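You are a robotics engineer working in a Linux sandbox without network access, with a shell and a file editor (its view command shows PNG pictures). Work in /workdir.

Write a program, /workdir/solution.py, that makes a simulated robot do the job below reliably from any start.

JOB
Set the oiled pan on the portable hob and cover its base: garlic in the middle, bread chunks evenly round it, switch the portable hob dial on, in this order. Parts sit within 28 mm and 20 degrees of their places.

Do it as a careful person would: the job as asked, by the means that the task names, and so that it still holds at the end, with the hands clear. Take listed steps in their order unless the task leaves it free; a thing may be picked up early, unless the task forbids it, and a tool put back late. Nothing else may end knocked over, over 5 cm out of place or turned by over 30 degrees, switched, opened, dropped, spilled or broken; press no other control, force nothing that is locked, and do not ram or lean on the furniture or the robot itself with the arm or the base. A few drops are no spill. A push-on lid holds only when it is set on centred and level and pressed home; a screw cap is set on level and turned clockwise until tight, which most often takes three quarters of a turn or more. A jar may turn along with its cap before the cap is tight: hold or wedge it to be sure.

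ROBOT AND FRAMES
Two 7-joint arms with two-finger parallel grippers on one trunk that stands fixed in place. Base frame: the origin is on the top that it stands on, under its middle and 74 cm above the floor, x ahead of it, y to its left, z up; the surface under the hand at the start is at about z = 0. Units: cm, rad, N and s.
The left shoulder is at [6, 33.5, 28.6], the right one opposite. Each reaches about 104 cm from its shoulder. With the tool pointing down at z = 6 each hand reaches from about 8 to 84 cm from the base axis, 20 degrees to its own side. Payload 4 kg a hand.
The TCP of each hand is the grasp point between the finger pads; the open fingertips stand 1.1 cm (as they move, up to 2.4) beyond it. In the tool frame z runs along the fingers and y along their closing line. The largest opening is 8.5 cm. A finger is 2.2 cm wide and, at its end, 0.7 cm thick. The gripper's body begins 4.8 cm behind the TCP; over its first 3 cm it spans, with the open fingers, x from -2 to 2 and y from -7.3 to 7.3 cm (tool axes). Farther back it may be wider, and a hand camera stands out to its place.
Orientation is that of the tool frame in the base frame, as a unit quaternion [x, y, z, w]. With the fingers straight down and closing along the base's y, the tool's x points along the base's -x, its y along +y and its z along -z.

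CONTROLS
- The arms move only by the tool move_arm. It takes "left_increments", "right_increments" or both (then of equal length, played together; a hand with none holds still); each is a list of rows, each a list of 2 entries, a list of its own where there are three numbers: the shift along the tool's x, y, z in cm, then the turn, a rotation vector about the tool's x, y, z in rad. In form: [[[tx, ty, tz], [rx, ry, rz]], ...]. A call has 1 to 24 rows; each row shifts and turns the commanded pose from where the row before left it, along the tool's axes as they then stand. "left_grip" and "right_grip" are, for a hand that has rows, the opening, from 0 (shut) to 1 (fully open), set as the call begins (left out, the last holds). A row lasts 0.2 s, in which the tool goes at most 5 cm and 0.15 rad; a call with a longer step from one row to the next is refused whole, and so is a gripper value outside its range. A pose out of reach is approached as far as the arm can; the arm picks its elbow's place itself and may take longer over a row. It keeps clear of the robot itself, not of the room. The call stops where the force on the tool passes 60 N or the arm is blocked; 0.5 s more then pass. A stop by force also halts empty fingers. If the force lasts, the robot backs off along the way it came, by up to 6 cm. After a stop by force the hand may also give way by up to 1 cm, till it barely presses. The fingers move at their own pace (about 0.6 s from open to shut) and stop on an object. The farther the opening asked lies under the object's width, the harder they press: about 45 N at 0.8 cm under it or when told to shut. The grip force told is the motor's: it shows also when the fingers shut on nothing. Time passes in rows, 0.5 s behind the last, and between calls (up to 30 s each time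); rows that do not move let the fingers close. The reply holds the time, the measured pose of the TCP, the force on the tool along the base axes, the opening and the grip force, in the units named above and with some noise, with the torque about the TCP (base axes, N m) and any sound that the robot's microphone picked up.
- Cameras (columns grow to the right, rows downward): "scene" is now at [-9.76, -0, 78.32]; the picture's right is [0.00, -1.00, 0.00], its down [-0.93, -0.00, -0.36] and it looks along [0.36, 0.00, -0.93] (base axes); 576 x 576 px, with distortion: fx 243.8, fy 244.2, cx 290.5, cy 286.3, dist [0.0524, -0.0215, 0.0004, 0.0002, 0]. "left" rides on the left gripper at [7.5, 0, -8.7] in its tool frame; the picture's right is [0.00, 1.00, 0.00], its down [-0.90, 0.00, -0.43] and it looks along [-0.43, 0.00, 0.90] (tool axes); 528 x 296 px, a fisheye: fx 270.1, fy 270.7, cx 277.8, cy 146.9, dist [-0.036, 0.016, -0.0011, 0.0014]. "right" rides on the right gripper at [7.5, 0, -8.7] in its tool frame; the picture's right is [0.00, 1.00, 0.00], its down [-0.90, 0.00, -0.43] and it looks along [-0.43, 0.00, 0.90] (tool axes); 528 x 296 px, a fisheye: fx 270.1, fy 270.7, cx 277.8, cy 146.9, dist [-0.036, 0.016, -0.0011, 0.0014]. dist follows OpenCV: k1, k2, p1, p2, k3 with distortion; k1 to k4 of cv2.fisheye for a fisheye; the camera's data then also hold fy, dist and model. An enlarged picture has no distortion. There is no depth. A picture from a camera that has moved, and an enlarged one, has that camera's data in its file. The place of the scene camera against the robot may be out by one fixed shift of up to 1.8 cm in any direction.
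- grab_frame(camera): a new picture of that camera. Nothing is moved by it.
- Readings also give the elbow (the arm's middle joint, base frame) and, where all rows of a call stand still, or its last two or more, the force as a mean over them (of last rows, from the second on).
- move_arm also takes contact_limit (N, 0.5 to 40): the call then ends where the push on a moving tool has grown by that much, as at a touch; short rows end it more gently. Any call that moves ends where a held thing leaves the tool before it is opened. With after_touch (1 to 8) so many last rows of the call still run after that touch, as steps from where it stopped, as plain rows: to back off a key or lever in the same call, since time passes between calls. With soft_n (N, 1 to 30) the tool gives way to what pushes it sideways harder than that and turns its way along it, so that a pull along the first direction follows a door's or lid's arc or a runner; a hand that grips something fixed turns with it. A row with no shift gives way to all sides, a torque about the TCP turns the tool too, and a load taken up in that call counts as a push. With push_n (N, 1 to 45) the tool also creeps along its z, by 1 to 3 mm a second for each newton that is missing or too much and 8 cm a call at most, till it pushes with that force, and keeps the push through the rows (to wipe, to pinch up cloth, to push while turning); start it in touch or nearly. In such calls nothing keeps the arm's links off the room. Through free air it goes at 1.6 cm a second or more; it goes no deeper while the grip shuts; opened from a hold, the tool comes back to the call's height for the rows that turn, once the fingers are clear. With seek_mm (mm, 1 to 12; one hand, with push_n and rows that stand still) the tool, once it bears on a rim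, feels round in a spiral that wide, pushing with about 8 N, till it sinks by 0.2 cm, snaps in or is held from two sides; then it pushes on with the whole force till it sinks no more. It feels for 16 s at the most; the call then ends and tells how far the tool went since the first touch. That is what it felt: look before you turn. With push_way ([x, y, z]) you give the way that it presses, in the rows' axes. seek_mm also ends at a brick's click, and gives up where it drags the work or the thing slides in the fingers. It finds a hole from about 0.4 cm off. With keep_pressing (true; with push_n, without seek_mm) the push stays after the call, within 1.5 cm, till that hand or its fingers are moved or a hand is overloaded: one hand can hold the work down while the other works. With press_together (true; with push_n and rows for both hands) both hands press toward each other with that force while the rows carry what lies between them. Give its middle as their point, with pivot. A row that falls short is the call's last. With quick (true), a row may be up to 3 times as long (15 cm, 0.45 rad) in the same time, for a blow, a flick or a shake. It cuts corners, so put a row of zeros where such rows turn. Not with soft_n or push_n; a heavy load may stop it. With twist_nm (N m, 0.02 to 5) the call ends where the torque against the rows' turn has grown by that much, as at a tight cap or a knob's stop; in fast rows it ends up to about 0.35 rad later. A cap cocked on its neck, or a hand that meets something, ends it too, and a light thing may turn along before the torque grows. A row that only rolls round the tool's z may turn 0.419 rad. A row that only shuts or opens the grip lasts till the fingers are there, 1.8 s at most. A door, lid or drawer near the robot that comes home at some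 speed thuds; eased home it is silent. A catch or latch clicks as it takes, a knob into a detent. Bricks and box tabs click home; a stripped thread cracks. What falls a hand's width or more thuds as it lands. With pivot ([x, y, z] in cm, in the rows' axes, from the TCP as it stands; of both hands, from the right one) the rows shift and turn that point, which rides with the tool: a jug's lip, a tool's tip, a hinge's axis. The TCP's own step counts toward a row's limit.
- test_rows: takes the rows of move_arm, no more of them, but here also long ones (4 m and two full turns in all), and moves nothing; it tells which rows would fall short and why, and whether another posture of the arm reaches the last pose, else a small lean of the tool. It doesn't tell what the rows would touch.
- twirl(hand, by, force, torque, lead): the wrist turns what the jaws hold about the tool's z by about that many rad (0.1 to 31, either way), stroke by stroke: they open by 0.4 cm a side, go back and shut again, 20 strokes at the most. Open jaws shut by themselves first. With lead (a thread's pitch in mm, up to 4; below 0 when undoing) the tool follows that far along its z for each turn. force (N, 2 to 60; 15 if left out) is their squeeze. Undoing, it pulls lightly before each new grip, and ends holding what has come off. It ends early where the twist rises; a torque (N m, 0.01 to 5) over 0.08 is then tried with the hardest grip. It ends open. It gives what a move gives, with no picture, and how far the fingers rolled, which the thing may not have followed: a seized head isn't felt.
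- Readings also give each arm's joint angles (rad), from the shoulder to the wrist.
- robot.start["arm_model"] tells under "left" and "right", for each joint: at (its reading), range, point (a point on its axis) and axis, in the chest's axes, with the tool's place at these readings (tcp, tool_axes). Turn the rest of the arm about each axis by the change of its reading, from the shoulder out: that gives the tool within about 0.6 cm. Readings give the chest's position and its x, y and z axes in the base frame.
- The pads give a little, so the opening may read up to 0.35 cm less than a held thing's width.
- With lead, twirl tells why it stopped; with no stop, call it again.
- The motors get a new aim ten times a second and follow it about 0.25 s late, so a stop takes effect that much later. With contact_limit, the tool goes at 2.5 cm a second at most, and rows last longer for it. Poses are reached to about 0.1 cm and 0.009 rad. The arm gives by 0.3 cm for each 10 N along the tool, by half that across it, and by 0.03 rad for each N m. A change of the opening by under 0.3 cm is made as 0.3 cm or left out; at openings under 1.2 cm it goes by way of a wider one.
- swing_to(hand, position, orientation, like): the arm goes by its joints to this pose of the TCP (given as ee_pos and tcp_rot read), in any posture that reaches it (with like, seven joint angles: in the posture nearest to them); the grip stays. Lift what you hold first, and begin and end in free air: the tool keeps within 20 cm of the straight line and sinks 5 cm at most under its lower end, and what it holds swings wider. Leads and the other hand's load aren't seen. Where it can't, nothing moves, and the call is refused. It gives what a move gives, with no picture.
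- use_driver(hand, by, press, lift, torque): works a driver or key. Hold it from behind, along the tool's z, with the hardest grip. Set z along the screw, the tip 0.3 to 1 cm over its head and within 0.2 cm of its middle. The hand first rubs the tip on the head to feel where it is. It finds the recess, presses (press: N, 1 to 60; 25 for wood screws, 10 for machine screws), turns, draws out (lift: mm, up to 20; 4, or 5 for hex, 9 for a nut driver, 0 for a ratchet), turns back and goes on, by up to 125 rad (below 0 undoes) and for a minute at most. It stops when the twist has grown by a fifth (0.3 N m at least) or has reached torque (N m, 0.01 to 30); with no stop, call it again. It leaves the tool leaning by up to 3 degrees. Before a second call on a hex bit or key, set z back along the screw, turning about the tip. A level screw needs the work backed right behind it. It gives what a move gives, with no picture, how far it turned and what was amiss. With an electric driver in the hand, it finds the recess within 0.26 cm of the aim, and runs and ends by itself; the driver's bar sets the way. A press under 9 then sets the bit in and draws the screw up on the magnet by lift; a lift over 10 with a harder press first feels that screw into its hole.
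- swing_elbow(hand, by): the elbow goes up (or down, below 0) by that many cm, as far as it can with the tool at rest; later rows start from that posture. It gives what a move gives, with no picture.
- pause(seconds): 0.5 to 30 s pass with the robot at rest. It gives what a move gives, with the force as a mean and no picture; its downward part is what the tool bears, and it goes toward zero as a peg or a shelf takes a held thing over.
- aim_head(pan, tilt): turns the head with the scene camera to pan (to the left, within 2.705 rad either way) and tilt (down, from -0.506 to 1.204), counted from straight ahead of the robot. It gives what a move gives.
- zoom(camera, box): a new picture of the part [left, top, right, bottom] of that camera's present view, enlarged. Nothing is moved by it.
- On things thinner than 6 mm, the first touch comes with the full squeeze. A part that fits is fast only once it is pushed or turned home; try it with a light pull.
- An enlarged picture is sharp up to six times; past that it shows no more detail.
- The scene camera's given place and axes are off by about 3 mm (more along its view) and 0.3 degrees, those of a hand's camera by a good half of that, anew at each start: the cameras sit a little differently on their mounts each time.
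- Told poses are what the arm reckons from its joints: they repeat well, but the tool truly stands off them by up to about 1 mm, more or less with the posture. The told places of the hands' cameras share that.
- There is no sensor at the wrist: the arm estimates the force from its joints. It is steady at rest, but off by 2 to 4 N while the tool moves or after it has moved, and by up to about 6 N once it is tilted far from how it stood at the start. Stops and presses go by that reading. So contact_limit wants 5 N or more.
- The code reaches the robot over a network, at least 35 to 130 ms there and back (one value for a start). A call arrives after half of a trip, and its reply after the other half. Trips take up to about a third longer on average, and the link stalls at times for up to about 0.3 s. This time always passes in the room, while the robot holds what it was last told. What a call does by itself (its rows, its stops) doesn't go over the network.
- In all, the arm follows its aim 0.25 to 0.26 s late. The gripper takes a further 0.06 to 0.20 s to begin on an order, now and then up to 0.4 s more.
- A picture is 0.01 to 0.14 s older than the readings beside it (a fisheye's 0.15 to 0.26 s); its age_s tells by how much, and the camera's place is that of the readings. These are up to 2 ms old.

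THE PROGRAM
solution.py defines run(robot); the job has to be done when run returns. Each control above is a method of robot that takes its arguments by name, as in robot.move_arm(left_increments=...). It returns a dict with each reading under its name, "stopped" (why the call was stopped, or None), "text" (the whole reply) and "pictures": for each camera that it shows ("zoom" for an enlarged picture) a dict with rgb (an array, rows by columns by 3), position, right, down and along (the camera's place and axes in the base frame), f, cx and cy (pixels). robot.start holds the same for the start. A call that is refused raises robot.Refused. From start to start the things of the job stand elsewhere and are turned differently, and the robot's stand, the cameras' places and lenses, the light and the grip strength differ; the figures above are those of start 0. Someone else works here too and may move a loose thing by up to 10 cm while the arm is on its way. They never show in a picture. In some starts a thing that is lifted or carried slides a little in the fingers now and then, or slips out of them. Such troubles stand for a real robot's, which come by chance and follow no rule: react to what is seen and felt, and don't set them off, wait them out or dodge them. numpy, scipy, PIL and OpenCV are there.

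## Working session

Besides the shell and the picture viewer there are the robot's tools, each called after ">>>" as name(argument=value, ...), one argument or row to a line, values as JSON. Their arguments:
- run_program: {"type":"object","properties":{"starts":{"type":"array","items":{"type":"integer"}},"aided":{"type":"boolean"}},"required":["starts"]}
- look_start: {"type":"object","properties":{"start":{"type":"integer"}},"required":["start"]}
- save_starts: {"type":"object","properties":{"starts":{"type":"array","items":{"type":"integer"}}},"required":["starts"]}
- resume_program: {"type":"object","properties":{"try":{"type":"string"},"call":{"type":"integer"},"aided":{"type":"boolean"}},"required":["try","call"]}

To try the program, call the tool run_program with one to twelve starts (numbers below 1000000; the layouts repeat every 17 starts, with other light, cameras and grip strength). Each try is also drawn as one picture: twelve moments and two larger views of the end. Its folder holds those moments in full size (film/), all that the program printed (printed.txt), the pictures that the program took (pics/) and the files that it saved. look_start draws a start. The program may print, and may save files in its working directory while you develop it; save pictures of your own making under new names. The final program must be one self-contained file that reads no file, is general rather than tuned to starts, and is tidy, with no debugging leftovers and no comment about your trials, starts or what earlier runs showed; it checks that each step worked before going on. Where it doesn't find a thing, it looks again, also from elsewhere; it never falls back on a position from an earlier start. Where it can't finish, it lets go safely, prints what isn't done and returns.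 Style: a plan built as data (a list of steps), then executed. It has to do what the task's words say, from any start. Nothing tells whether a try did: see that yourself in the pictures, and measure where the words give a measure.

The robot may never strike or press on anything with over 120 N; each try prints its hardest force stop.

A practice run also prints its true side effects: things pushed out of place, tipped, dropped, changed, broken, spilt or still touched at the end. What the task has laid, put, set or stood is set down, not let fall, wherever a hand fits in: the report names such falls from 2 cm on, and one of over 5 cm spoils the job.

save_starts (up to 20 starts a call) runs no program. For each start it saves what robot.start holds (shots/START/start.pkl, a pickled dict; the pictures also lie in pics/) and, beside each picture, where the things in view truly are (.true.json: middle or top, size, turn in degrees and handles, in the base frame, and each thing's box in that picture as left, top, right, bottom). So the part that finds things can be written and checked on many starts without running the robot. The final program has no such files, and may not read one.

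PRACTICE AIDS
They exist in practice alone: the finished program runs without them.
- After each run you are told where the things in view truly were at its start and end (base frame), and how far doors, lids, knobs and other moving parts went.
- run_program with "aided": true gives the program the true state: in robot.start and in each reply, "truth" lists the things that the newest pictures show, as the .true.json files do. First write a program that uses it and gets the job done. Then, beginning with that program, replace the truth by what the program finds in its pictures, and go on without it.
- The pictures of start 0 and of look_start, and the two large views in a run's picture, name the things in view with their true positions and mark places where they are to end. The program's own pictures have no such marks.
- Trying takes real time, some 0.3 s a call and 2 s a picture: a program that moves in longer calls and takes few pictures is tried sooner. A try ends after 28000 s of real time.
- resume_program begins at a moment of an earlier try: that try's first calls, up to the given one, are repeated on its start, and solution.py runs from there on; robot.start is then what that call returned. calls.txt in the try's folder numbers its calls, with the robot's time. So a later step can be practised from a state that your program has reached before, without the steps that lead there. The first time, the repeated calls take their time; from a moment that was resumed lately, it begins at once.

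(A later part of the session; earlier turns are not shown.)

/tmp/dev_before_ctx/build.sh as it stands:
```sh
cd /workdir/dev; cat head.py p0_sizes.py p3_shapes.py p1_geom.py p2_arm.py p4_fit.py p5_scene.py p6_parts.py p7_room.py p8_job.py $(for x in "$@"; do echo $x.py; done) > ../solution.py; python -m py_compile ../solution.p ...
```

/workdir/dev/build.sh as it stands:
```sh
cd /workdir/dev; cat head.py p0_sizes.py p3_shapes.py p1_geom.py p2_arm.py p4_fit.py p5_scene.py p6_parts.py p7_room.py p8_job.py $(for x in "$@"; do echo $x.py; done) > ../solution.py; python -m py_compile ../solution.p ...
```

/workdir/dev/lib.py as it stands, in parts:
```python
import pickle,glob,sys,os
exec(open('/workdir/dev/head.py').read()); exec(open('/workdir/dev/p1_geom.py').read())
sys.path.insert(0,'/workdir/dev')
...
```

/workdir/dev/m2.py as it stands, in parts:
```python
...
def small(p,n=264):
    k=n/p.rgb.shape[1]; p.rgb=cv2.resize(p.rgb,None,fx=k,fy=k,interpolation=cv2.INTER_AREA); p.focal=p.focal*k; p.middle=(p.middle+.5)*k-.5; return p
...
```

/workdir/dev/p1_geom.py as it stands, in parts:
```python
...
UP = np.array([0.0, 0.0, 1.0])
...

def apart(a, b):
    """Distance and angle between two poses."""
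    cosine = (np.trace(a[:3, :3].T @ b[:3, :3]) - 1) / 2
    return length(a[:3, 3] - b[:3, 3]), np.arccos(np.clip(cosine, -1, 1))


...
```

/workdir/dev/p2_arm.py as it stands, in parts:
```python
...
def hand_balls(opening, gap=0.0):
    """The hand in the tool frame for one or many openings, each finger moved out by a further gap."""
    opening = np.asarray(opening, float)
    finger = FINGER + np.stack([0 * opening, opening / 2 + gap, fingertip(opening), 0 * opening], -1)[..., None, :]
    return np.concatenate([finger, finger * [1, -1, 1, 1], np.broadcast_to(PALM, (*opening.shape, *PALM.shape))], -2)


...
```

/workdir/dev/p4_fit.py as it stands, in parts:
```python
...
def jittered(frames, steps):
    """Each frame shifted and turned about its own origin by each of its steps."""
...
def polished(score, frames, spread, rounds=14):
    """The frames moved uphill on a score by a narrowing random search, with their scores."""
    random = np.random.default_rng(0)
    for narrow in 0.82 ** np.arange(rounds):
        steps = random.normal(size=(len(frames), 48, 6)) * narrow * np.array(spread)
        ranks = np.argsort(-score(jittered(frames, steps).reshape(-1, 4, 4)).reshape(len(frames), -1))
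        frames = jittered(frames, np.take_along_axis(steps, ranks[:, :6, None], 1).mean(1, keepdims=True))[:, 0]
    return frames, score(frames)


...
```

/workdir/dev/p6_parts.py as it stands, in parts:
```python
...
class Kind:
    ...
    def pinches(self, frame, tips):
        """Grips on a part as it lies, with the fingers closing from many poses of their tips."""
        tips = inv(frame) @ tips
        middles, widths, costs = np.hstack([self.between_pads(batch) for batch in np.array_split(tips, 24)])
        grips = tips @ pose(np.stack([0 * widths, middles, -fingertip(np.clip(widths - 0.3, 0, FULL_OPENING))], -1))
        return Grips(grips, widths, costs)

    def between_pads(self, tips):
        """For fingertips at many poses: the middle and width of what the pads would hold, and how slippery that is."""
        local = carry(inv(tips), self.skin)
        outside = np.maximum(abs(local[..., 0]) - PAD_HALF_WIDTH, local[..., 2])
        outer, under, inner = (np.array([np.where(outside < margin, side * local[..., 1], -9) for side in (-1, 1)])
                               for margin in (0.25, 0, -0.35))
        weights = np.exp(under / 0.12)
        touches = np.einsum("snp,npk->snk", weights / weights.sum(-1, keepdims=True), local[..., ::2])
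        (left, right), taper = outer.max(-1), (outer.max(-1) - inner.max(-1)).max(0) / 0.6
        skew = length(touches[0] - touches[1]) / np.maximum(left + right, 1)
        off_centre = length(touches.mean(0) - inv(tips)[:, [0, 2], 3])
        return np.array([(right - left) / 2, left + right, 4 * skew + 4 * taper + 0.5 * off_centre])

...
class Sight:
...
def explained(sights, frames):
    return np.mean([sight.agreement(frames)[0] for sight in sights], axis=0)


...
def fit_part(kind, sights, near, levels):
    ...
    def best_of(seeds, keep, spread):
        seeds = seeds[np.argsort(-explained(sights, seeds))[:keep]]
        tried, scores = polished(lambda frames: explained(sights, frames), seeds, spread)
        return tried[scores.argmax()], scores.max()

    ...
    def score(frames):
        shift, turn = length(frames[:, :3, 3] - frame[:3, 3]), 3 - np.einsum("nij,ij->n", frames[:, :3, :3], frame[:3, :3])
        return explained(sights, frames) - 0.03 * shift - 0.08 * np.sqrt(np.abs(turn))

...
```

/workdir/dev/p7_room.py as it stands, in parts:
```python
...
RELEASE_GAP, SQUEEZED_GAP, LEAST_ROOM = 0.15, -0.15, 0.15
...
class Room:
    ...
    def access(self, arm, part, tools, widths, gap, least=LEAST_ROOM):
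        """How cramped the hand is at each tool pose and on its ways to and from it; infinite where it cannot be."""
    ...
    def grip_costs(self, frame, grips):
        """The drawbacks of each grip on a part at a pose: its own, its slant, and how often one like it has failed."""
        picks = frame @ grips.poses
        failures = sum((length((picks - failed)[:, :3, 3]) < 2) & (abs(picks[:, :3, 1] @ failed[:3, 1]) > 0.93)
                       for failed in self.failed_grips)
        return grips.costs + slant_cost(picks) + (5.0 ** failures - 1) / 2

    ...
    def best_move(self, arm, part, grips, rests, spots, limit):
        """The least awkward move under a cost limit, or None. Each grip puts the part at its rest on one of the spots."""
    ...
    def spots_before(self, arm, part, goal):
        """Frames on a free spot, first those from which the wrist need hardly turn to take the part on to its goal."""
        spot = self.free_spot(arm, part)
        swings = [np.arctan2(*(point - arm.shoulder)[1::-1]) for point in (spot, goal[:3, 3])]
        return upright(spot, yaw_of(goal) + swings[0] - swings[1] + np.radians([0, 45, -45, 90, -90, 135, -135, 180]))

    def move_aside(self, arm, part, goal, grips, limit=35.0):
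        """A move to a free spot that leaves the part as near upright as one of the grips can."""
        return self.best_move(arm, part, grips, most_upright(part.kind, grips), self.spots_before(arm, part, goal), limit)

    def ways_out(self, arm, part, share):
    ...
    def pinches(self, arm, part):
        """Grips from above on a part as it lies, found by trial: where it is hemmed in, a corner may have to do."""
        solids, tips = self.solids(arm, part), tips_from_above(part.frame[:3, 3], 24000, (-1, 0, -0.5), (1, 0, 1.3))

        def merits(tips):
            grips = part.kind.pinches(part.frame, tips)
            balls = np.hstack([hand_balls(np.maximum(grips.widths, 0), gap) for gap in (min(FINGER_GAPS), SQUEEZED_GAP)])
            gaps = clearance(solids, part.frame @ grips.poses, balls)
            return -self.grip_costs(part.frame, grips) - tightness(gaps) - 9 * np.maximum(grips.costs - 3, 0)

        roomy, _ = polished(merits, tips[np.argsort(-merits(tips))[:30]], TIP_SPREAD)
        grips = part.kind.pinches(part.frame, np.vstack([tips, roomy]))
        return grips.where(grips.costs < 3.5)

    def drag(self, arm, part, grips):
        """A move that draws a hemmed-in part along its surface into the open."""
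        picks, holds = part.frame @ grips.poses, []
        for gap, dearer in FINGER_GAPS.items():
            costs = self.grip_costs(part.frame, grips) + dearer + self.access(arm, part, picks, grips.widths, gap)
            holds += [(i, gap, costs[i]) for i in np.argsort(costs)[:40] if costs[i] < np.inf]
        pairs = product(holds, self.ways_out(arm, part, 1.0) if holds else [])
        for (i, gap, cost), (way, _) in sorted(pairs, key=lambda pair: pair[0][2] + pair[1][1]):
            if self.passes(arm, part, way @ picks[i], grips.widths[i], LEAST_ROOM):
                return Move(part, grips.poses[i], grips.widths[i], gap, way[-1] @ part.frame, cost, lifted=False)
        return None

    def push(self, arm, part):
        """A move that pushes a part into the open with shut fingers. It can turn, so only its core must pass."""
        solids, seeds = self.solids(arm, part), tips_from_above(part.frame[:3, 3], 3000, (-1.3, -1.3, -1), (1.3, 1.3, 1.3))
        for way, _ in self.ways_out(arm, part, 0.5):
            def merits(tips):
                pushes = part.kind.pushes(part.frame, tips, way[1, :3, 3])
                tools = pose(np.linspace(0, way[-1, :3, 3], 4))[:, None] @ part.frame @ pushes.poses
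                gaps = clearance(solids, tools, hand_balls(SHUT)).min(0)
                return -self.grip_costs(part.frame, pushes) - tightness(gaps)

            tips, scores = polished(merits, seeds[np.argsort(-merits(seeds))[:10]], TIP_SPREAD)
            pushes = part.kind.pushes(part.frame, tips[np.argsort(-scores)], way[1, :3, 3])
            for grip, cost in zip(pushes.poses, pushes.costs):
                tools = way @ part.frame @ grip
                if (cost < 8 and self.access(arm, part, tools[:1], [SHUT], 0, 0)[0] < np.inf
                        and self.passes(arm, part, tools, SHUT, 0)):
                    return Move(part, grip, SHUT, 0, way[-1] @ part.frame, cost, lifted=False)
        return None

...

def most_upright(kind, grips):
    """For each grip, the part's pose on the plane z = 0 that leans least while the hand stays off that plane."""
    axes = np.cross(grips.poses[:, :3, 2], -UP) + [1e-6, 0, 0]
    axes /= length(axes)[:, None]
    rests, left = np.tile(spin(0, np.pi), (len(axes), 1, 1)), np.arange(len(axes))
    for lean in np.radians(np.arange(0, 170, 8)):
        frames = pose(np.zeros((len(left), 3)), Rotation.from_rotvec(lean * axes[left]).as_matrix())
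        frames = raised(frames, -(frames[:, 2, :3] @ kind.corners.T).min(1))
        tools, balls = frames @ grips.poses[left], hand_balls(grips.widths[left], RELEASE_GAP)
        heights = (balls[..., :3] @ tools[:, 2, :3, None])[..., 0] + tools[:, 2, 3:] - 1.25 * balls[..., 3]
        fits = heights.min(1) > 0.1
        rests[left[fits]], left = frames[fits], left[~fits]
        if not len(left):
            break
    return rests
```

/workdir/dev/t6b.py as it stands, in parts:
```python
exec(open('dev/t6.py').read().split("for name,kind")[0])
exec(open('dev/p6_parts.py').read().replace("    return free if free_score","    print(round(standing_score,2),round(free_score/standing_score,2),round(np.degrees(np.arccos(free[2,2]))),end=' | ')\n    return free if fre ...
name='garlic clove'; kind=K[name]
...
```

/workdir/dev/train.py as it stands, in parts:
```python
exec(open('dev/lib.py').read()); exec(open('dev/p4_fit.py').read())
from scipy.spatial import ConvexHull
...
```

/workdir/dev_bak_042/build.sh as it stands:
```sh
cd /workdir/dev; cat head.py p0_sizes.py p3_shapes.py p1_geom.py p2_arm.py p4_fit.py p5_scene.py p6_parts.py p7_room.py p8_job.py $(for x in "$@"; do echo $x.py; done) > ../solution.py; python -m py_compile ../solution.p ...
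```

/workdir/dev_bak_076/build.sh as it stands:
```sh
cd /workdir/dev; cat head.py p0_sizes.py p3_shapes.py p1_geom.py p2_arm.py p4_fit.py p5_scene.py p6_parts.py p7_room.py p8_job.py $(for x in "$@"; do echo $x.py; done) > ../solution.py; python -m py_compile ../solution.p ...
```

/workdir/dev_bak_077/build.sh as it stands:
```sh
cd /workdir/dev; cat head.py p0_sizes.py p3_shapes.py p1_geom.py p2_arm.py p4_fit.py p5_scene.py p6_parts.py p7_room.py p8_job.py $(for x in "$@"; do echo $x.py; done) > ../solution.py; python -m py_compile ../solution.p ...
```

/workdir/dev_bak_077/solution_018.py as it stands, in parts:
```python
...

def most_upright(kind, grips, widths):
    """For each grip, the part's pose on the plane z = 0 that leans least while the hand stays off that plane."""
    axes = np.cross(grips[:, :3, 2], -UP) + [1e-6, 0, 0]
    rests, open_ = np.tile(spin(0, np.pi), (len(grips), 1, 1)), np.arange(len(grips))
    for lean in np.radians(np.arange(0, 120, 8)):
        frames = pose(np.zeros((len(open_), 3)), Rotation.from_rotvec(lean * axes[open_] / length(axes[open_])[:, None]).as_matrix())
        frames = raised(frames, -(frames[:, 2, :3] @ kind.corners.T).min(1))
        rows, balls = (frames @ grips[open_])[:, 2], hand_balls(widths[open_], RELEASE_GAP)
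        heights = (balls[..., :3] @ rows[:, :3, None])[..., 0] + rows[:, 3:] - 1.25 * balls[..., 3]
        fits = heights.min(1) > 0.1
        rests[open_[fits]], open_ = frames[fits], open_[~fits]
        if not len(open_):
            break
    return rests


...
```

```bash
cd /workdir && sed -n 170,200p dev/p7_room.py; cat dev/p8_job.py | head -330
```

```text
        usable = arm.reaches(tools[:, None]) & (clearance(solids, tools, hand_balls(arm.opening)) > 2)
        if not usable.any():
            raise Trouble(f"the camera cannot get near a {part.kind.name}")
        return tools[usable][costs[usable].argmin()]

    def access(self, arm, part, tools, widths, gap, least=LEAST_ROOM):
        """How cramped the hand is at each tool pose and on its ways to and from it; infinite where it cannot be."""
        solids, wide, squeezed = self.solids(arm, part), hand_balls(widths, gap), hand_balls(widths, SQUEEZED_GAP)
        ways = np.stack([backed(tools, back) for back in (APPROACH, 4, 1.4, 0.5, 0)]
                        + [raised(tools, up) for up in (2, LIFT)], 1)
        room = np.where(arm.reaches(ways), 1.0, -1.0)
        for way, balls in [*product((4, 2, 3, 5, 1, 6, 0), [wide]), (4, squeezed), (5, squeezed)]:
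            able = room > least
            room[able] = np.minimum(room[able], clearance(solids, ways[able, way], balls[able]))
        return np.where(room > least, 6 * np.maximum(0.65 - room, 0) ** 2 + np.maximum(0.65 - room, 0), np.inf)

    def grip_costs(self, frame, grips):
        """The drawbacks of each grip on a part at a pose: its own, its slant, and how often one like it has failed."""
        picks = frame @ grips.poses
        failures = sum((length((picks - failed)[:, :3, 3]) < 2) & (abs(picks[:, :3, 1] @ failed[:3, 1]) > 0.93)
                       for failed in self.failed_grips)
        return grips.costs + slant_cost(picks) + (5.0 ** failures - 1) / 2

    def failures_at(self, part):
        return sum(apart(tool, part.frame)[0] < 4 for tool in self.failed_grips)

    def forget_failed_grips(self):
        """The latest grip has worked, so those that failed near it no longer count."""
        self.failed_grips = [tool for tool in self.failed_grips if apart(tool, self.failed_grips[-1])[0] > 4]

    def best_move(self, arm, part, grips, rests, spots, limit):


# ------------------------------------------------------------------ the job

OVERVIEW, CLOSE_UP = 44, 25
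PAN_LOOKOUTS = [(44, 38), (24, 38)], [(52, 22), (32, 22), (32, 48)]
HOB_LOOKOUTS = [(40, -8), (22, -8)], [(32, 12), (32, -28), (50, -8)]
FOOD_LOOKOUTS = ([(22, -12), (22, -38), (42, -38), (42, -12)],
                 [(32, -25), (50, -25), (32, -54), (14, -52), (14, -20), (14, 6), (50, 8)])
PAN_SQUARE, PAN_PASSABLE = (1.0, np.radians(5)), (1.5, np.radians(8))
TOUCH = 6.0


def placed(frame, goal, far=1.3, turn=np.radians(12)):
    return np.less(apart(frame, goal), (far, turn)).all()


class Cook:
    """The steps of the job. Each looks first, does what is still to do, and raises Trouble if that fails."""

    def __init__(self, robot):
        self.left, self.right = Arm(robot, "left"), Arm(robot, "right")
        self.room = Room([self.left, self.right])
        self.kinds = {kind.name: kind for kind in (Clove(), Chunk())}
        self.white, self.load, self.surveyed = {}, None, False

    # ---- getting about

    def travel(self, arm, goal):
        if placed(arm.pose, goal, 0.15, 0.02):
            return
        balls, solids = hand_balls(arm.opening), self.room.solids(arm, self.load and self.load.part)
        if clearance(solids, goal, balls) <= 0:
            raise Trouble(f"the {arm.side} hand has no room where it should go")
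        if self.load:
            balls = np.vstack([balls, [*inv(self.load.grip)[:3, 3], self.load.part.kind.radius]])
        for _ in range(2):
            if not arm.at_ease:
                self.unwind(arm)
            arm.follow(arm.route(goal, solids, balls, low=bool(self.load)))
            arm.lift_elbow()
            if arm.at_ease:
                return
        raise Trouble(f"the {arm.side} arm does not keep its posture")

    def unwind(self, arm):
        """Raise a hand clear of everything, and swing its arm into the upright posture."""
        arm.slide(raised(arm.pose, max(38 - arm.pose[2, 3], 1)), slack=np.inf)
        if arm.pose[2, 3] < 24:
            raise Trouble(f"the {arm.side} hand does not rise")
        arm.swing(arm.aimed_at(np.array([36, np.sign(arm.foot[1]) * 38, 0]), OVERVIEW + 3))

    def view(self, arm, point, distance, yaw=0.0):
        """Take the camera over a point, if there is room for the hand; tells whether there was."""
        goals = np.array([arm.aimed_at(point, distance, yaw, pitch) for pitch in (0.25, 0.1, -0.05, 0.45, -0.25)])
        usable = arm.reaches(goals[:, None]) & (clearance(self.room.solids(arm), goals, hand_balls(FULL_OPENING)) > 3.5)
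        if usable.any():
            self.travel(arm, goals[usable.argmax()])
        return usable.any()

    def tour(self, arm, spots, level=0.0):
        """Take the arm's open hand over each spot in turn, leaving out those that it cannot get to."""
        if arm.opening < FULL_OPENING - 0.3:
            arm.grip(FULL_OPENING)
        for x, y in spots:
            with suppress(Trouble):
                if self.view(arm, np.array([x, y, level]), OVERVIEW):
                    yield arm

    def park(self, arm):
        self.travel(arm, arm.aimed_at(np.array([26, np.sign(arm.foot[1]) * 38, 0]), OVERVIEW))

    def get_ready(self):
        for arm in (self.left, self.right):
            self.unwind(arm)

    # ---- the hob and its dial

    def find_hob(self):
        """Find the hob. Two views of its dial from opposite sides also tell how the camera sits on its mount."""
        arm, views = self.right, []
        for spots in HOB_LOOKOUTS:
            views += [arm.look_wide() for _ in self.tour(arm, spots)]
            self.room.hob = find_hob(views) if views else None
            if self.room.hob is not None:
                break
        else:
            raise Trouble("the hob is not to be seen")
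        (first, one), (second, other) = [(self.look_at_dial(side), arm.pose) for side in (-1, 1)]
        shift = np.linalg.lstsq((other - one)[:2, :3], (first - second)[:2, 3], rcond=0.1)[0]
        if length(shift) < 0.8:
            arm.lens_shift += shift
            self.room.hob[:2, 3] += (first[:3, 3] + one[:3, :3] @ shift - self.room.dial)[:2]

    def look_at_dial(self, side):
        """The dial's frame, seen with the camera to the left (1) or the right (-1) of the arm."""
        arm, point = self.right, self.room.dial
        seen = self.view(arm, point, CLOSE_UP, np.arctan2(*(point - arm.shoulder)[1::-1]) + side * np.pi / 2)
        dial = find_dial(arm.look_closely(point, 4.2), point) if seen else None
        if dial is None:
            raise Trouble("the dial's pointer is not to be seen")
        return dial

    def switch_on(self):
        arm, room, opening = self.right, self.room, 2 * DIAL_RADIUS + 1.4
        for side in (-1, -1, 1, 1):
            dial = self.look_at_dial(side)
            turn = wrapped(yaw_of(room.hob) + DIAL_ON - yaw_of(dial))
            if abs(turn) < 0.1:
                return
            tools = downward(dial[:3, 3] + (fingertip(2 * DIAL_RADIUS) - 1.4) * UP,
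                             np.add.outer(turns(24), np.linspace(0, turn - 0.14, 10)))
            gaps = clearance(room.solids(arm), raised(tools, 2.5), hand_balls(opening + 4)).min(1)
            path = tools[np.argmax(np.where(arm.reaches(tools) & arm.reaches(raised(tools, APPROACH)), gaps, -9))]
            arm.grip(opening)
            self.travel(arm, raised(path[0], LIFT))
            arm.slide(path[0], contact_limit=2 * TOUCH)
            arm.grip(2 * DIAL_RADIUS - 0.5)
            arm.follow(line(arm.pose, path[-1], turn_step=0.06), slack=np.inf, twist_nm=0.6)
            arm.grip(opening)
            arm.slide(raised(arm.pose, LIFT))
        raise Trouble("the dial does not stay at ON")

    # ---- the pan

    def measure_pan(self, arm, near):
        """Whether views from either side of a point show the pan there; notes its pose."""
        views = [arm.look_wide() for _ in self.tour(arm, [near[:2] + (side, 0) for side in (10, -10)], near[2])]
        pan = find_pan(views, self.white[arm], near, 4) if views else None
        if pan is not None:
            self.room.note_pan(pan)
        return pan is not None

    def find_pan(self):
        self.park(self.right)
        arm, views = self.left, []
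        for spots in PAN_LOOKOUTS:
            views += [arm.look_wide() for _ in self.tour(arm, spots)]
            if not views:
                continue
            self.white.setdefault(arm, table_tone(views))
            oil, oily = find_oil(views, self.white[arm], np.array([35, 28, 0]), 34)
            near = oil[:3, 3] * [1, 1, 0]
            if HOB_TOP in self.room.levels_at(near, -4, pan=False):
                near = find_oil(views, self.white[arm], near + HOB_TOP * UP, 6)[0][:3, 3] - PAN_FLOOR * UP
            if self.measure_pan(arm, near):
                return
        raise Trouble("the pan is not to be seen")

    def pan_is_set(self, leeway):
        hob = self.room.hob
        return self.measure_pan(self.right, hob[:3, 3]) and placed(self.room.pan, hob @ spin(2, HANDLE_HEADING), *leeway)

    def set_pan(self):
        """Take the pan to the ring and look at it with the other hand; if it has landed a little off, set it afresh."""
        for leeway in (PAN_SQUARE, PAN_SQUARE, PAN_PASSABLE):
            self.bring_pan(self.room.hob @ spin(2, HANDLE_HEADING))
            self.park(self.left)
            if self.pan_is_set(leeway):
                return
        raise Trouble("the pan is not square on the ring")

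    def bring_pan(self, goal):
        """Take the pan from wherever it is to a pose; a wide turn takes more than one grip."""
        for _ in range(3):
            self.find_pan()
            if placed(self.room.pan, goal, 0.6, 0.05):
                return
            self.carry_pan(goal)
            if placed(self.room.pan, goal):
                return

    def carry_pan(self, goal):
        arm, room = self.left, self.room
        grip, path = room.pan_move(arm, goal)
        arm.grip(3.0)
        self.travel(arm, backed(room.pan @ grip, APPROACH))
        for goal_tool in (backed(room.pan @ grip, 4), room.pan @ grip):
            arm.slide(goal_tool, contact_limit=2 * TOUCH)
            oil, oily = find_oil([arm.look()], self.white[arm], room.pan[:3, 3], 3)
            if oily < 0.25 or length((oil - room.pan)[:2, 3]) > 1.4:
                raise Trouble("the pan has been moved")
        arm.grip(0)
        if arm.opening < 0.12:
            raise Trouble("the fingers missed the pan's rim")
        try:
            arm.follow([frame @ grip for frame in path], slack=1.2)
        finally:
            self.lower_pan(grip)

    def lower_pan(self, grip):
        """Set the pan down on what is under it, and take the fingers off its rim."""
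        arm = self.left
        pan = arm.pose @ inv(grip)
        drop = pan[2, 3] - max(self.room.levels_at(pan[:3, 3], OIL_RADIUS, pan=False))
        if arm.opening > 0.12:
            arm.slide(raised(arm.pose, -drop - 0.1), 0.4, slack=np.inf, contact_limit=8)
        self.room.pan = raised(pan, -drop)
        arm.grip(3.0)
        arm.slide(backed(arm.pose, APPROACH))

    # ---- finding the garlic and the bread

    def survey(self):
        """Find the board, the leaflet and all parts, from further places if some are missing or in doubt."""
        arm, room, views, tiles = self.right, self.room, [], []
        over_pan = [room.pan[:2, 3] + (side, 0) for side in (-5, 5)] if room.pan is not None else []
        for spots, least in ((over_pan + FOOD_LOOKOUTS[0], 1.1), (FOOD_LOOKOUTS[1], 0.8)):
            for _ in self.tour(arm, spots):
                views.append(arm.look_wide())
                tiles.append(arm.look_sharp())
            if not views:
                continue
            self.white.setdefault(arm, table_tone(views))
            room.note_board(find_board(views, self.white[arm]))
            if room.leaflet is None:
                room.leaflet = find_leaflet([view for view in views if view.eye[0] > 35])
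            wanted = {kind: sum(place[0] == name for place in PLACES) for name, kind in self.kinds.items()}
            candidates = [pair for kind, count in wanted.items() for pair in self.parts_in(tiles, kind, count)]
            room.parts = most_convincing(candidates, wanted, least)
            if len(room.parts) == len(PLACES):
                break
        self.surveyed = True

    def sights(self, kind, pictures, near, most=4):
        showing = [picture for picture in pictures if picture.shows(near, 1.5 * picture.scale_at(near))]
        return [Sight(kind, picture, self.white[self.right], near, self.room.covers(near))
                for picture in sorted(showing, key=lambda picture: length(picture.eye - near))[:most]]

    def parts_in(self, tiles, kind, count):
        """What may be parts of a kind in some pictures, where they were last seen or anywhere else, with their merits."""
        room, found = self.room, []
        for frame in [part.frame for part in room.parts if part.kind is kind]:
            if sights := self.sights(kind, tiles, frame[:3, 3], 3):
                again = refit_part(sights, frame, [0.2, 0.2, 0, 0, 0, 0.12])
                if quality(sights, again) > kind.convincing:
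                    found.append((frame if placed(again, frame, 0.4, 0.17) else again, quality(sights, again) + 0.1))
        for tile in tiles if len(found) < count else ():
            pixel = (tile.eye[2] - 2) / tile.focal[0]
            for at in kind.likely_pixels(tile.rgb, self.white[self.right], pixel):
                for near in room.places_under(tile, at, kind.stand):
                    if any(length(near - frame[:3, 3]) < 1.5 for frame, _ in found) or not tile.shows(near, 1.5 / pixel):
                        continue
                    sights = self.sights(kind, tiles, near, 3)
                    frame = sights and fit_part(kind, sights, near, room.levels_at(near))
                    if sights and room.could_hold(frame[:3, 3]):
                        found.append((frame, quality(sights, frame) + 0.03 * len(sights)))
        doubts = [sum(length(frame[:3, 3] - spot) < 2 for spot in room.vacant_spots) for frame, _ in found]
        return [(Part(kind, frame), merit / kind.convincing - 0.25 * doubt) for (frame, merit), doubt in zip(found, doubts)]

    def examine(self, part):
        """Fit a part's pose to close views of it; one that leans gets more views."""
        arm, room, kind = self.right, self.room, part.kind
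        near, pictures = part.frame[:3, 3], []
        room.vacant_spots.append(near)
        for count in (2, 4):
            while len(pictures) < count:
                self.travel(arm, room.next_view(arm, part, CLOSE_UP, pictures))
                pictures.append(arm.look_closely(near, 5.2))
            sights = self.sights(kind, pictures, near)
            frame = fit_part(kind, sights, near, room.levels_at(near))
            if quality(sights, frame) > kind.convincing and tilt_of(frame) < 0.1:
                break
        others = [other for other in room.parts if other is not part]
        if quality(sights, frame) < 0.85 * kind.convincing or overlaps(Part(kind, frame), others):
            raise Trouble(f"a {kind.name} is not where it was seen")
        room.vacant_spots = [spot for spot in room.vacant_spots[:-1] if length(spot - frame[:3, 3]) > 3]
        part.frame = frame

    def glance(self, part):
        """Whether one look from where the hand is shows a part about where it is thought to be; corrects its pose."""
        near = part.frame[:3, 3]
        sights = self.sights(part.kind, [self.right.look_closely(near, 4.6)], near)
        if not sights:
            return False
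        frame = refit_part(sights, part.frame, [0.2, 0.2, 0, 0, 0, 0.12])
        if quality(sights, frame) < part.kind.convincing or not placed(frame, part.frame, 0.7, 0.25):
            return False
        part.frame = frame
        return True

    # ---- moving them

    def reach_for(self, move):
        """Bring the open fingers before a part; tells whether it still lies as it did when the move was planned."""
        arm, part, planned = self.right, move.part, move.part.frame
        arm.grip(move.width + 2 * move.gap)
        self.travel(arm, backed(planned @ move.grip, APPROACH))
        if self.glance(part):
            part.frame = between(planned, part.frame, 0.4)
        else:
            self.examine(part)
            self.travel(arm, backed(planned @ move.grip, APPROACH))
        return placed(part.frame, planned, 0.7, 0.25)

    def pick(self, move):
        arm, part = self.right, move.part
        tool = part.frame @ move.grip
        self.room.failed_grips.append(tool)
        arm.slide(backed(tool, 3.5))
        arm.slide(tool, slack=0.35, contact_limit=TOUCH)
        if move.width > SHUT and not arm.close_gently(move.width, part.kind.squeeze):
            raise Trouble(f"the fingers found no {part.kind.name}")
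        if move.lifted:
            self.load = move
            arm.slide(raised(arm.pose, LIFT), 1.0)

    def holds(self):
        """Whether the part is still between the fingers. Where the force is too faint to tell, the camera does."""
        arm, kind = self.right, self.load.part.kind
        if arm.squeeze() > FAINT_SQUEEZE:
            return True
        frame = arm.pose @ inv(self.load.grip)
        fingers = np.split(carry(arm.pose, hand_balls(arm.opening)[:2 * len(FINGER), :3]), 2)
        sight = Sight(kind, arm.look_closely(frame[:3, 3], 4.2), self.white[arm], frame[:3, 3], fingers)
        return quality([sight], frame) > 0.1

    def put(self, goal):
        """Take the part in the hand to a pose, and let go of it there."""
        arm, move = self.right, self.load
        tool = raised(goal @ move.grip, 0.1)
        self.travel(arm, raised(tool, LIFT))
        if not self.holds():
            raise Trouble(f"the {move.part.kind.name} has slipped")
        arm.slide(raised(tool, 3.0))
        arm.slide(tool, 0.4, slack=1.5, contact_limit=TOUCH)
        self.release(move)

    def shove(self, move):
        """Take a part along its surface. If it turns loose in the fingers, they still push it on."""
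```

```bash
cd /workdir && sed -n '331,$p' dev/p8_job.py; ls dev/*.pkl; sed -n 1,30p dev/k2.py | cut -c1-200
```

```text
        arm = self.right
        for _ in range(3):
            arm.slide(move.goal @ move.grip, 0.4, slack=np.inf, contact_limit=TOUCH)
            if "held thing" not in (arm.reply["stopped"] or ""):
                break
        self.release(move)

    def release(self, move):
        arm = self.right
        frame = arm.pose @ inv(move.grip)
        for gap in (RELEASE_GAP, 0.3, 0.5):
            arm.grip(max(move.width + 2 * gap, arm.opening + 0.35))
            if arm.squeeze() < FAINT_SQUEEZE:
                break
        move.part.frame, self.load = raised(frame, -0.1), None
        arm.follow(line(arm.pose, backed(arm.pose, 3), 1.2) + line(backed(arm.pose, 3), backed(arm.pose, APPROACH)))

    def goal_of(self, place):
        name, frame = place
        return raised(self.room.pan @ spin(2, -HANDLE_HEADING) @ frame, PAN_FLOOR + self.kinds[name].stand)

    def part_at(self, place):
        return next((part for part in self.room.parts
                     if part.kind.name == place[0] and placed(part.frame, self.goal_of(place))), None)

    def take_stock(self):
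        if not self.pan_is_set(PAN_PASSABLE):
            self.set_pan()
        self.survey()

    def part_for(self, place):
        """The part to move next for a place: one that lies in its way, or else a spare one of its kind."""
        goal, settled = self.goal_of(place), [self.part_at(other) for other in PLACES]
        spare = [part for part in self.room.parts if part not in settled]
        choice = ([part for part in spare if length((part.frame - goal)[:2, 3]) < 4]
                  or [part for part in spare if part.kind.name == place[0]])
        if not choice:
            raise Trouble(f"no {place[0]} is to be seen")
        return self.room.choose(self.right, choice, goal, sum(map(bool, settled)) > len(PLACES) / 2)

    def move_of_neighbour(self, part, goal):
        """A move that takes away a chunk which keeps the fingers from a part, or None."""
        other = self.room.blocker(self.right, part, goal)
        if other:
            self.examine(other)
        return other and self.room.move_nearer(self.right, other, goal)

    def make_room(self, part):
        """Draw the board a little back from a part that is wedged beside it; tells whether it had a way to go."""
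        arm, room = self.right, self.room
        way = room.board is not None and room.board_way(arm, part)
        if not way:
            return False
        tool, shift = way
        arm.grip(SHUT)
        self.travel(arm, raised(tool, LIFT))
        arm.slide(tool, contact_limit=TOUCH)
        arm.slide(raised(tool, -1.5), 0.4, slack=1.0, contact_limit=TOUCH)
        arm.slide(shift @ arm.pose, 0.4, slack=np.inf, push_n=10)
        for slack in (np.inf, 0.6):  # as the board leaves the fingertips, the arm may stop as if it had lost something
            arm.slide(raised(shift @ tool, LIFT), slack=slack)
        room.failed_grips.clear()
        self.survey()
        return True

    def lay(self, place):
        """Bring a part to a place in the pan: at once if one grip suits both ends, else by way of a free spot."""
        if not self.surveyed:
            self.take_stock()
        arm, room, goal, aside = self.right, self.room, self.goal_of(place), None
        for _ in range(8):
            if self.part_at(place):
                return
            part = self.part_for(place)
            if part is not aside:
                self.examine(part)
            if self.part_at(place):
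                return
            direct = part.kind.name == place[0] and room.move_to(arm, part, goal, 8.0 if part is aside else 5.0)
            move = direct or room.move_nearer(arm, part, goal) or self.move_of_neighbour(part, goal)
            if (not move or room.failures_at(part) > 1) and self.make_room(part):
                continue
            if not move:
                raise Trouble(f"the fingers cannot get at a {part.kind.name}")
            if self.reach_for(move):
                self.pick(move)
                if move.lifted:
                    self.put(move.goal)
                else:
                    self.shove(move)
                if not direct or not self.glance(part):
                    self.examine(move.part)
                    aside = move.part
                room.forget_failed_grips()
        raise Trouble(f"the {place[0]} does not stay in its place")

    def check_base(self):
        """Look at the pan and all that is in it afresh, and put right what has shifted or has had to make room."""
        self.take_stock()
        for place in 2 * PLACES:
            self.lay(place)

    # ---- after trouble, and at the end

    def put_back(self):
        """Set what the right hand holds down where it came from or, failing that, on what is under it."""
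        try:
            self.put(self.load.part.frame)
        except Trouble:
            if self.load and self.holds():
                self.right.slide(raised(self.right.pose, -self.right.pose[2, 3]), 0.5, slack=np.inf, contact_limit=TOUCH)
                self.release(self.load)

    def let_go(self):
        """Put back what the right hand holds, and draw both hands up."""
        self.surveyed = False
        if self.load and self.holds():
            self.put_back()
        self.load = None
        for arm in (self.left, self.right):
            if arm.pose[2, 3] < 18:
                arm.grip(arm.opening + 0.5)
                arm.slide(backed(arm.pose, 5), slack=np.inf)
                arm.slide(raised(arm.pose, max(24 - arm.pose[2, 3], 1)), slack=np.inf)

    def withdraw(self):
        for arm in (self.right, self.left):
            self.park(arm)


PLACES = [("garlic clove", spin(2, GARLIC_HEADING))] + [
    ("bread chunk", spin(2, np.radians(turn)) @ pose((radius, 0, 0))) for radius, turn in BREAD_PLACES]

PLAN = [
    ("raise the hands", Cook.get_ready),
    ("find the hob", Cook.find_hob),
    ("find the garlic and the bread", Cook.survey),
    ("set the pan on the hob", Cook.set_pan),
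    *[(f"lay a {place[0]} in place {number}", Cook.lay, place) for number, place in enumerate(PLACES)],
    ("check the pan's base", Cook.check_base),
    ("switch the hob on", Cook.switch_on),
    ("draw the hands back", Cook.withdraw),
]
LET_GO = "let go", Cook.let_go
RETRIES = 16


def run(robot):
    """Work through the plan. After a step that fails, the hands let go and the step starts again with a fresh look."""
    cook = Cook(robot)

    def succeeds(title, action, *details):
        try:
            action(cook, *details)
        except Exception as trouble:
            print(f"{title}: {trouble}")
            return False
        return True

    for number, step in enumerate(PLAN):
        if not succeeds(*step) and not any(succeeds(*LET_GO) and succeeds(*step) for _ in range(RETRIES)):
            if succeeds(*LET_GO):
                succeeds(*PLAN[-1])
            print("Not done:", "; ".join(title for title, *_ in PLAN[number:]))
            return
    print("Done: the pan is on the hob with its base covered, and the hob is on.")
dev/clove.pkl
dev/clove2.pkl
dev/k1.pkl
dev/k4.pkl
dev/netB.pkl
dev/tilted.pkl
__name__='x'
exec(open('/workdir/dev/t9.py').read())
D=pickle.load(open('/workdir/dev/k1.pkl','rb'))
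c,r=setup(4); r.hob,r.board,r.leaflet=D['hob'],D['board'],D['leaf']; r.note_pan(W['pan']); r.note_pan(r.hob@spin(2,HANDLE_HEADING)); c.park(c.left)
K=c.kinds['bread chunk']; arm=c.right
names='table trunk mast footL footR armL hob dial board leaflet edge pan'.split()
for F in D['F']:
    p=Part(K,F); r.parts=[p]; S=r.solids(arm,p); t0=time.time(); P=r.pinches(arm,p); pr(time.time()-t0); pr('pinches',len(P.costs),'across',(P.widths<4.5).sum())
    T=F@P.poses
    for gap in (.35,.15):
        G=np.array([clearance([s],T,hand_balls(P.widths,gap)) for s in S]); ok=arm.reaches(T[:,None]); g=np.where(ok,G.min(0),-9)
        for i in np.argsort(-g)[:4]: pr(f' gap {gap} room {g[i]:.2f} by {names[G[:,i].argmin()]} cost {P.costs[i]:.1f} w {P.widths[i]:.2f} slant {np.degrees(np.pi-tilt_of(T[i])):.0f} close {T[i,:3,1].
    pr('ways 1',[(w[-1,:3,3].round(),round(k,1)) for w,k in r.ways_out(arm,p,1.)],'ways .5',[(w[-1,:3,3].round(),round(k,1)) for w,k in r.ways_out(arm,p,.5)])
    m=r.move_nearer(arm,p,c.goal_of(PLACES[8])); pr(m and (m.cost,m.width,m.lifted))
```

```bash
cd /workdir && python - <<'EOF'
def sub(f, a, b):
    s = open(f).read(); assert s.count(a) == 1, (f, a, s.count(a)); open(f, 'w').write(s.replace(a, b))
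sub('dev/p1_geom.py', '''def apart(a, b):''', '''def batched(function, *arrays, size=250):
    """A function's values for all rows of some arrays, worked out a few at a time to keep the memory small."""
    starts = range(0, max(len(arrays[0]), 1), size)
    return np.concatenate([function(*(array[start:start + size] for array in arrays)) for start in starts])


def apart(a, b):''')
sub('dev/p6_parts.py', '''np.hstack([self.between_pads(batch) for batch in np.array_split(tips, 24)])''', '''batched(self.between_pads, tips).T''')
sub('dev/p6_parts.py', '''return np.array([(right - left) / 2, left + right, 4 * skew + 4 * taper + 0.5 * off_centre])''', '''return np.stack([(right - left) / 2, left + right, 4 * skew + 4 * taper + 0.5 * off_centre], -1)''')
sub('dev/p6_parts.py', '''        seeds = seeds[np.argsort(-explained(sights, seeds))[:keep]]
        tried, scores = polished(lambda frames: explained(sights, frames), seeds, spread)
''', '''        score = partial(explained, sights)
        tried, scores = polished(score, seeds[np.argsort(-batched(score, seeds))[:keep]], spread)
''')
sub('dev/p4_fit.py', '''-score(jittered(frames, steps).reshape(-1, 4, 4)).reshape''', '''-batched(score, jittered(frames, steps).reshape(-1, 4, 4)).reshape''')
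sub('dev/p7_room.py', '''np.argsort(-merits(tips))''', '''np.argsort(-batched(merits, tips))''')
sub('dev/p7_room.py', '''np.argsort(-merits(seeds))''', '''np.argsort(-batched(merits, seeds))''')
sub('dev/p7_room.py', '''            costs = self.grip_costs(part.frame, grips) + dearer + self.access(arm, part, picks, grips.widths, gap)
''', '''            cramped = batched(partial(self.access, arm, part, gap=gap), picks, grips.widths)
            costs = self.grip_costs(part.frame, grips) + dearer + cramped
''')
sub('dev/p7_room.py', '''        return self.best_move(arm, part, grips, most_upright(part.kind, grips), self.spots_before(arm, part, goal), limit)
''', '''        rests = batched(partial(most_upright, part.kind), grips.poses, grips.widths)
        return self.best_move(arm, part, grips, rests, self.spots_before(arm, part, goal), limit)
''')
sub('dev/p7_room.py', '''def most_upright(kind, grips):''', '''def most_upright(kind, grips, widths):''')
sub('dev/p7_room.py', '''np.cross(grips.poses[:, :3, 2], -UP)''', '''np.cross(grips[:, :3, 2], -UP)''')
sub('dev/p7_room.py', '''frames @ grips.poses[left], hand_balls(grips.widths[left], RELEASE_GAP)''', '''frames @ grips[left], hand_balls(widths[left], RELEASE_GAP)''')
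EOF
sh dev/build.sh; python dev/memtest.py solution.py; awk 'length>125' solution.py | wc -l; grep -n "def reaches" -A14 dev/p2_arm.py;  grep -n "def angles" -A32 dev/p2_arm.py
```

```text
1879 ../solution.py
after import 84.606976
cook           peak     32 MB  rss   148 maxrss   163  13.4s 
find_hob       peak     37 MB  rss   154 maxrss   163   0.9s 
find_dial      peak     20 MB  rss   154 maxrss   163   0.2s None
tone           peak     20 MB  rss   155 maxrss   163   0.0s 
find_board     peak     28 MB  rss   155 maxrss   163   0.2s 
find_leaflet   peak     21 MB  rss   155 maxrss   163   5.9s 
parts_in       peak     48 MB  rss   161 maxrss   163  17.7s 
parts_in       peak    125 MB  rss   161 maxrss   262   7.6s 
find_oil       peak     38 MB  rss   161 maxrss   262   0.1s 
find_pan       peak     34 MB  rss   161 maxrss   262   0.5s 
pan_move       peak     20 MB  rss   161 maxrss   262   0.0s 
firm {'garlic clove': 57024, 'bread chunk': 23640}
pinches        peak     46 MB  rss   161 maxrss   262  16.6s (19191, 33916.773)
drag           peak     34 MB  rss   161 maxrss   262   7.7s (3.1686, 3.6653, False)
push           peak     46 MB  rss   165 maxrss   262  17.3s (5.8916, 0.3, False)
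aside firm     peak     42 MB  rss   165 maxrss   262   6.2s None
aside pinch    peak     40 MB  rss   165 maxrss   262  11.7s (12.6275, 3.1382, True)
move_to        peak     37 MB  rss   165 maxrss   262   0.3s None
board_way      peak     48 MB  rss   165 maxrss   262   0.7s 
choose         peak     23 MB  rss   165 maxrss   262   0.0s 
pinches        peak     50 MB  rss   165 maxrss   262  16.3s (19051, 38232.745)
drag           peak     34 MB  rss   165 maxrss   262   8.2s (1.0984, 2.1944, False)
push           peak     46 MB  rss   165 maxrss   262  35.1s (1.2508, 0.3, False)
aside firm     peak     57 MB  rss   152 maxrss   262  14.2s (13.9172, 2.195, True)
aside pinch    peak     40 MB  rss   152 maxrss   262  10.8s (12.5952, 2.3675, True)
move_to        peak     53 MB  rss   152 maxrss   262   0.3s None
board_way      peak     23 MB  rss   152 maxrss   262   0.0s None
choose         peak     24 MB  rss   152 maxrss   262   0.0s 
0
110:    def reaches(self, paths, reserve=1.0):
111-        """Whether the arm can pass along each path, a row of close poses, with its wrist before the trunk."""
112-        angles = self.angles(np.asarray(paths))
113-        return ((np.abs(angles) < self.limits - reserve * JOINT_RESERVES).all((-1, -2))
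114-                & (np.sign(self.foot[1]) * angles[..., 0] > 0.2 * reserve - np.pi / 2).all(-1)
115-                & (angles[..., [2, 4]] > reserve * LEAST_BENDS).all((-1, -2))
116-                & (np.abs(np.diff(angles, axis=-2)) < 2).all((-1, -2)))
117-
118-    def arc(self, start, goal, bulge=0.0, step=3.5):
119-        """Poses from start to goal with all joints turning evenly, off their stops; it may bulge into open space."""
120-        first, last = self.angles(start), self.angles(goal)
121-        inward = (OPEN_SPACE - (start + goal)[:3, 3] / 2) * [1, 1, 0]
122-
123-        def at(shares):
124-            shifts = np.outer(bulge * np.sin(np.pi * shares), inward / length(inward))
93:    def angles(self, tools):
94-        """The six angles that give tool poses with the elbow upright."""
95-        x, y, z = np.moveaxis(backed(tools, self.hand)[..., :3, 3] - self.shoulder, -1, 0)
96-        cosine = (x * x + y * y + z * z - self.upper ** 2 - self.fore ** 2) / (2 * self.upper * self.fore)
97-        bend = np.arccos(np.clip(cosine, -1, 1))
98-        lean = np.arctan2(np.hypot(x, y), z) - np.arctan2(self.fore * np.sin(bend), self.upper + self.fore * np.cos(bend))
99-        swing = np.arctan2(y, x)
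100-        rest = spin(1, -lean - bend) @ spin(2, -swing) @ tools
101-        return np.stack([swing, lean, bend, np.arctan2(rest[..., 1, 2], rest[..., 0, 2]), tilt_of(rest),
102-                         np.arctan2(-rest[..., 2, 1], rest[..., 2, 0])], -1)
103-
104-    def tool_at(self, angles):
105-        swing, lean, bend, twist, nod, roll = np.moveaxis(angles, -1, 0)
106-        elbow = pose(self.shoulder) @ spin(2, swing) @ spin(1, lean) @ pose(self.upper * UP)
107-        wrist = elbow @ spin(1, bend) @ pose(self.fore * UP)
108-        return wrist @ spin(2, twist) @ spin(1, nod) @ spin(2, roll + np.pi) @ pose(self.hand * UP)
109-
110-    def reaches(self, paths, reserve=1.0):
111-        """Whether the arm can pass along each path, a row of close poses, with its wrist before the trunk."""
112-        angles = self.angles(np.asarray(paths))
113-        return ((np.abs(angles) < self.limits - reserve * JOINT_RESERVES).all((-1, -2))
114-                & (np.sign(self.foot[1]) * angles[..., 0] > 0.2 * reserve - np.pi / 2).all(-1)
115-                & (angles[..., [2, 4]] > reserve * LEAST_BENDS).all((-1, -2))
116-                & (np.abs(np.diff(angles, axis=-2)) < 2).all((-1, -2)))
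117-
118-    def arc(self, start, goal, bulge=0.0, step=3.5):
119-        """Poses from start to goal with all joints turning evenly, off their stops; it may bulge into open space."""
120-        first, last = self.angles(start), self.angles(goal)
121-        inward = (OPEN_SPACE - (start + goal)[:3, 3] / 2) * [1, 1, 0]
122-
123-        def at(shares):
124-            shifts = np.outer(bulge * np.sin(np.pi * shares), inward / length(inward))
125-            return pose(shifts) @ self.tool_at(first + np.outer(shares, last - first))
```

```bash
cd /workdir && cp solution.py dev/final_v6.py && mkdir -p dev_bak_078 && cp dev/*.py dev/build.sh dev_bak_078/; (nohup sh -c 'for i in $(seq 1 1400); do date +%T | tr "\n" " "; free -m | awk "NR==2{printf \"used %s \", \$3}"; ps -eo rss --sort=-rss | sed -n 2p; sleep 3; done' > /tmp/ps2.txt 2>&1 &) ; tail -3 solution.py
```

```text
            print("Not done:", "; ".join(title for title, *_ in PLAN[number:]))
            return
    print("Done: the pan is on the hob with its base covered, and the hob is on.")
```

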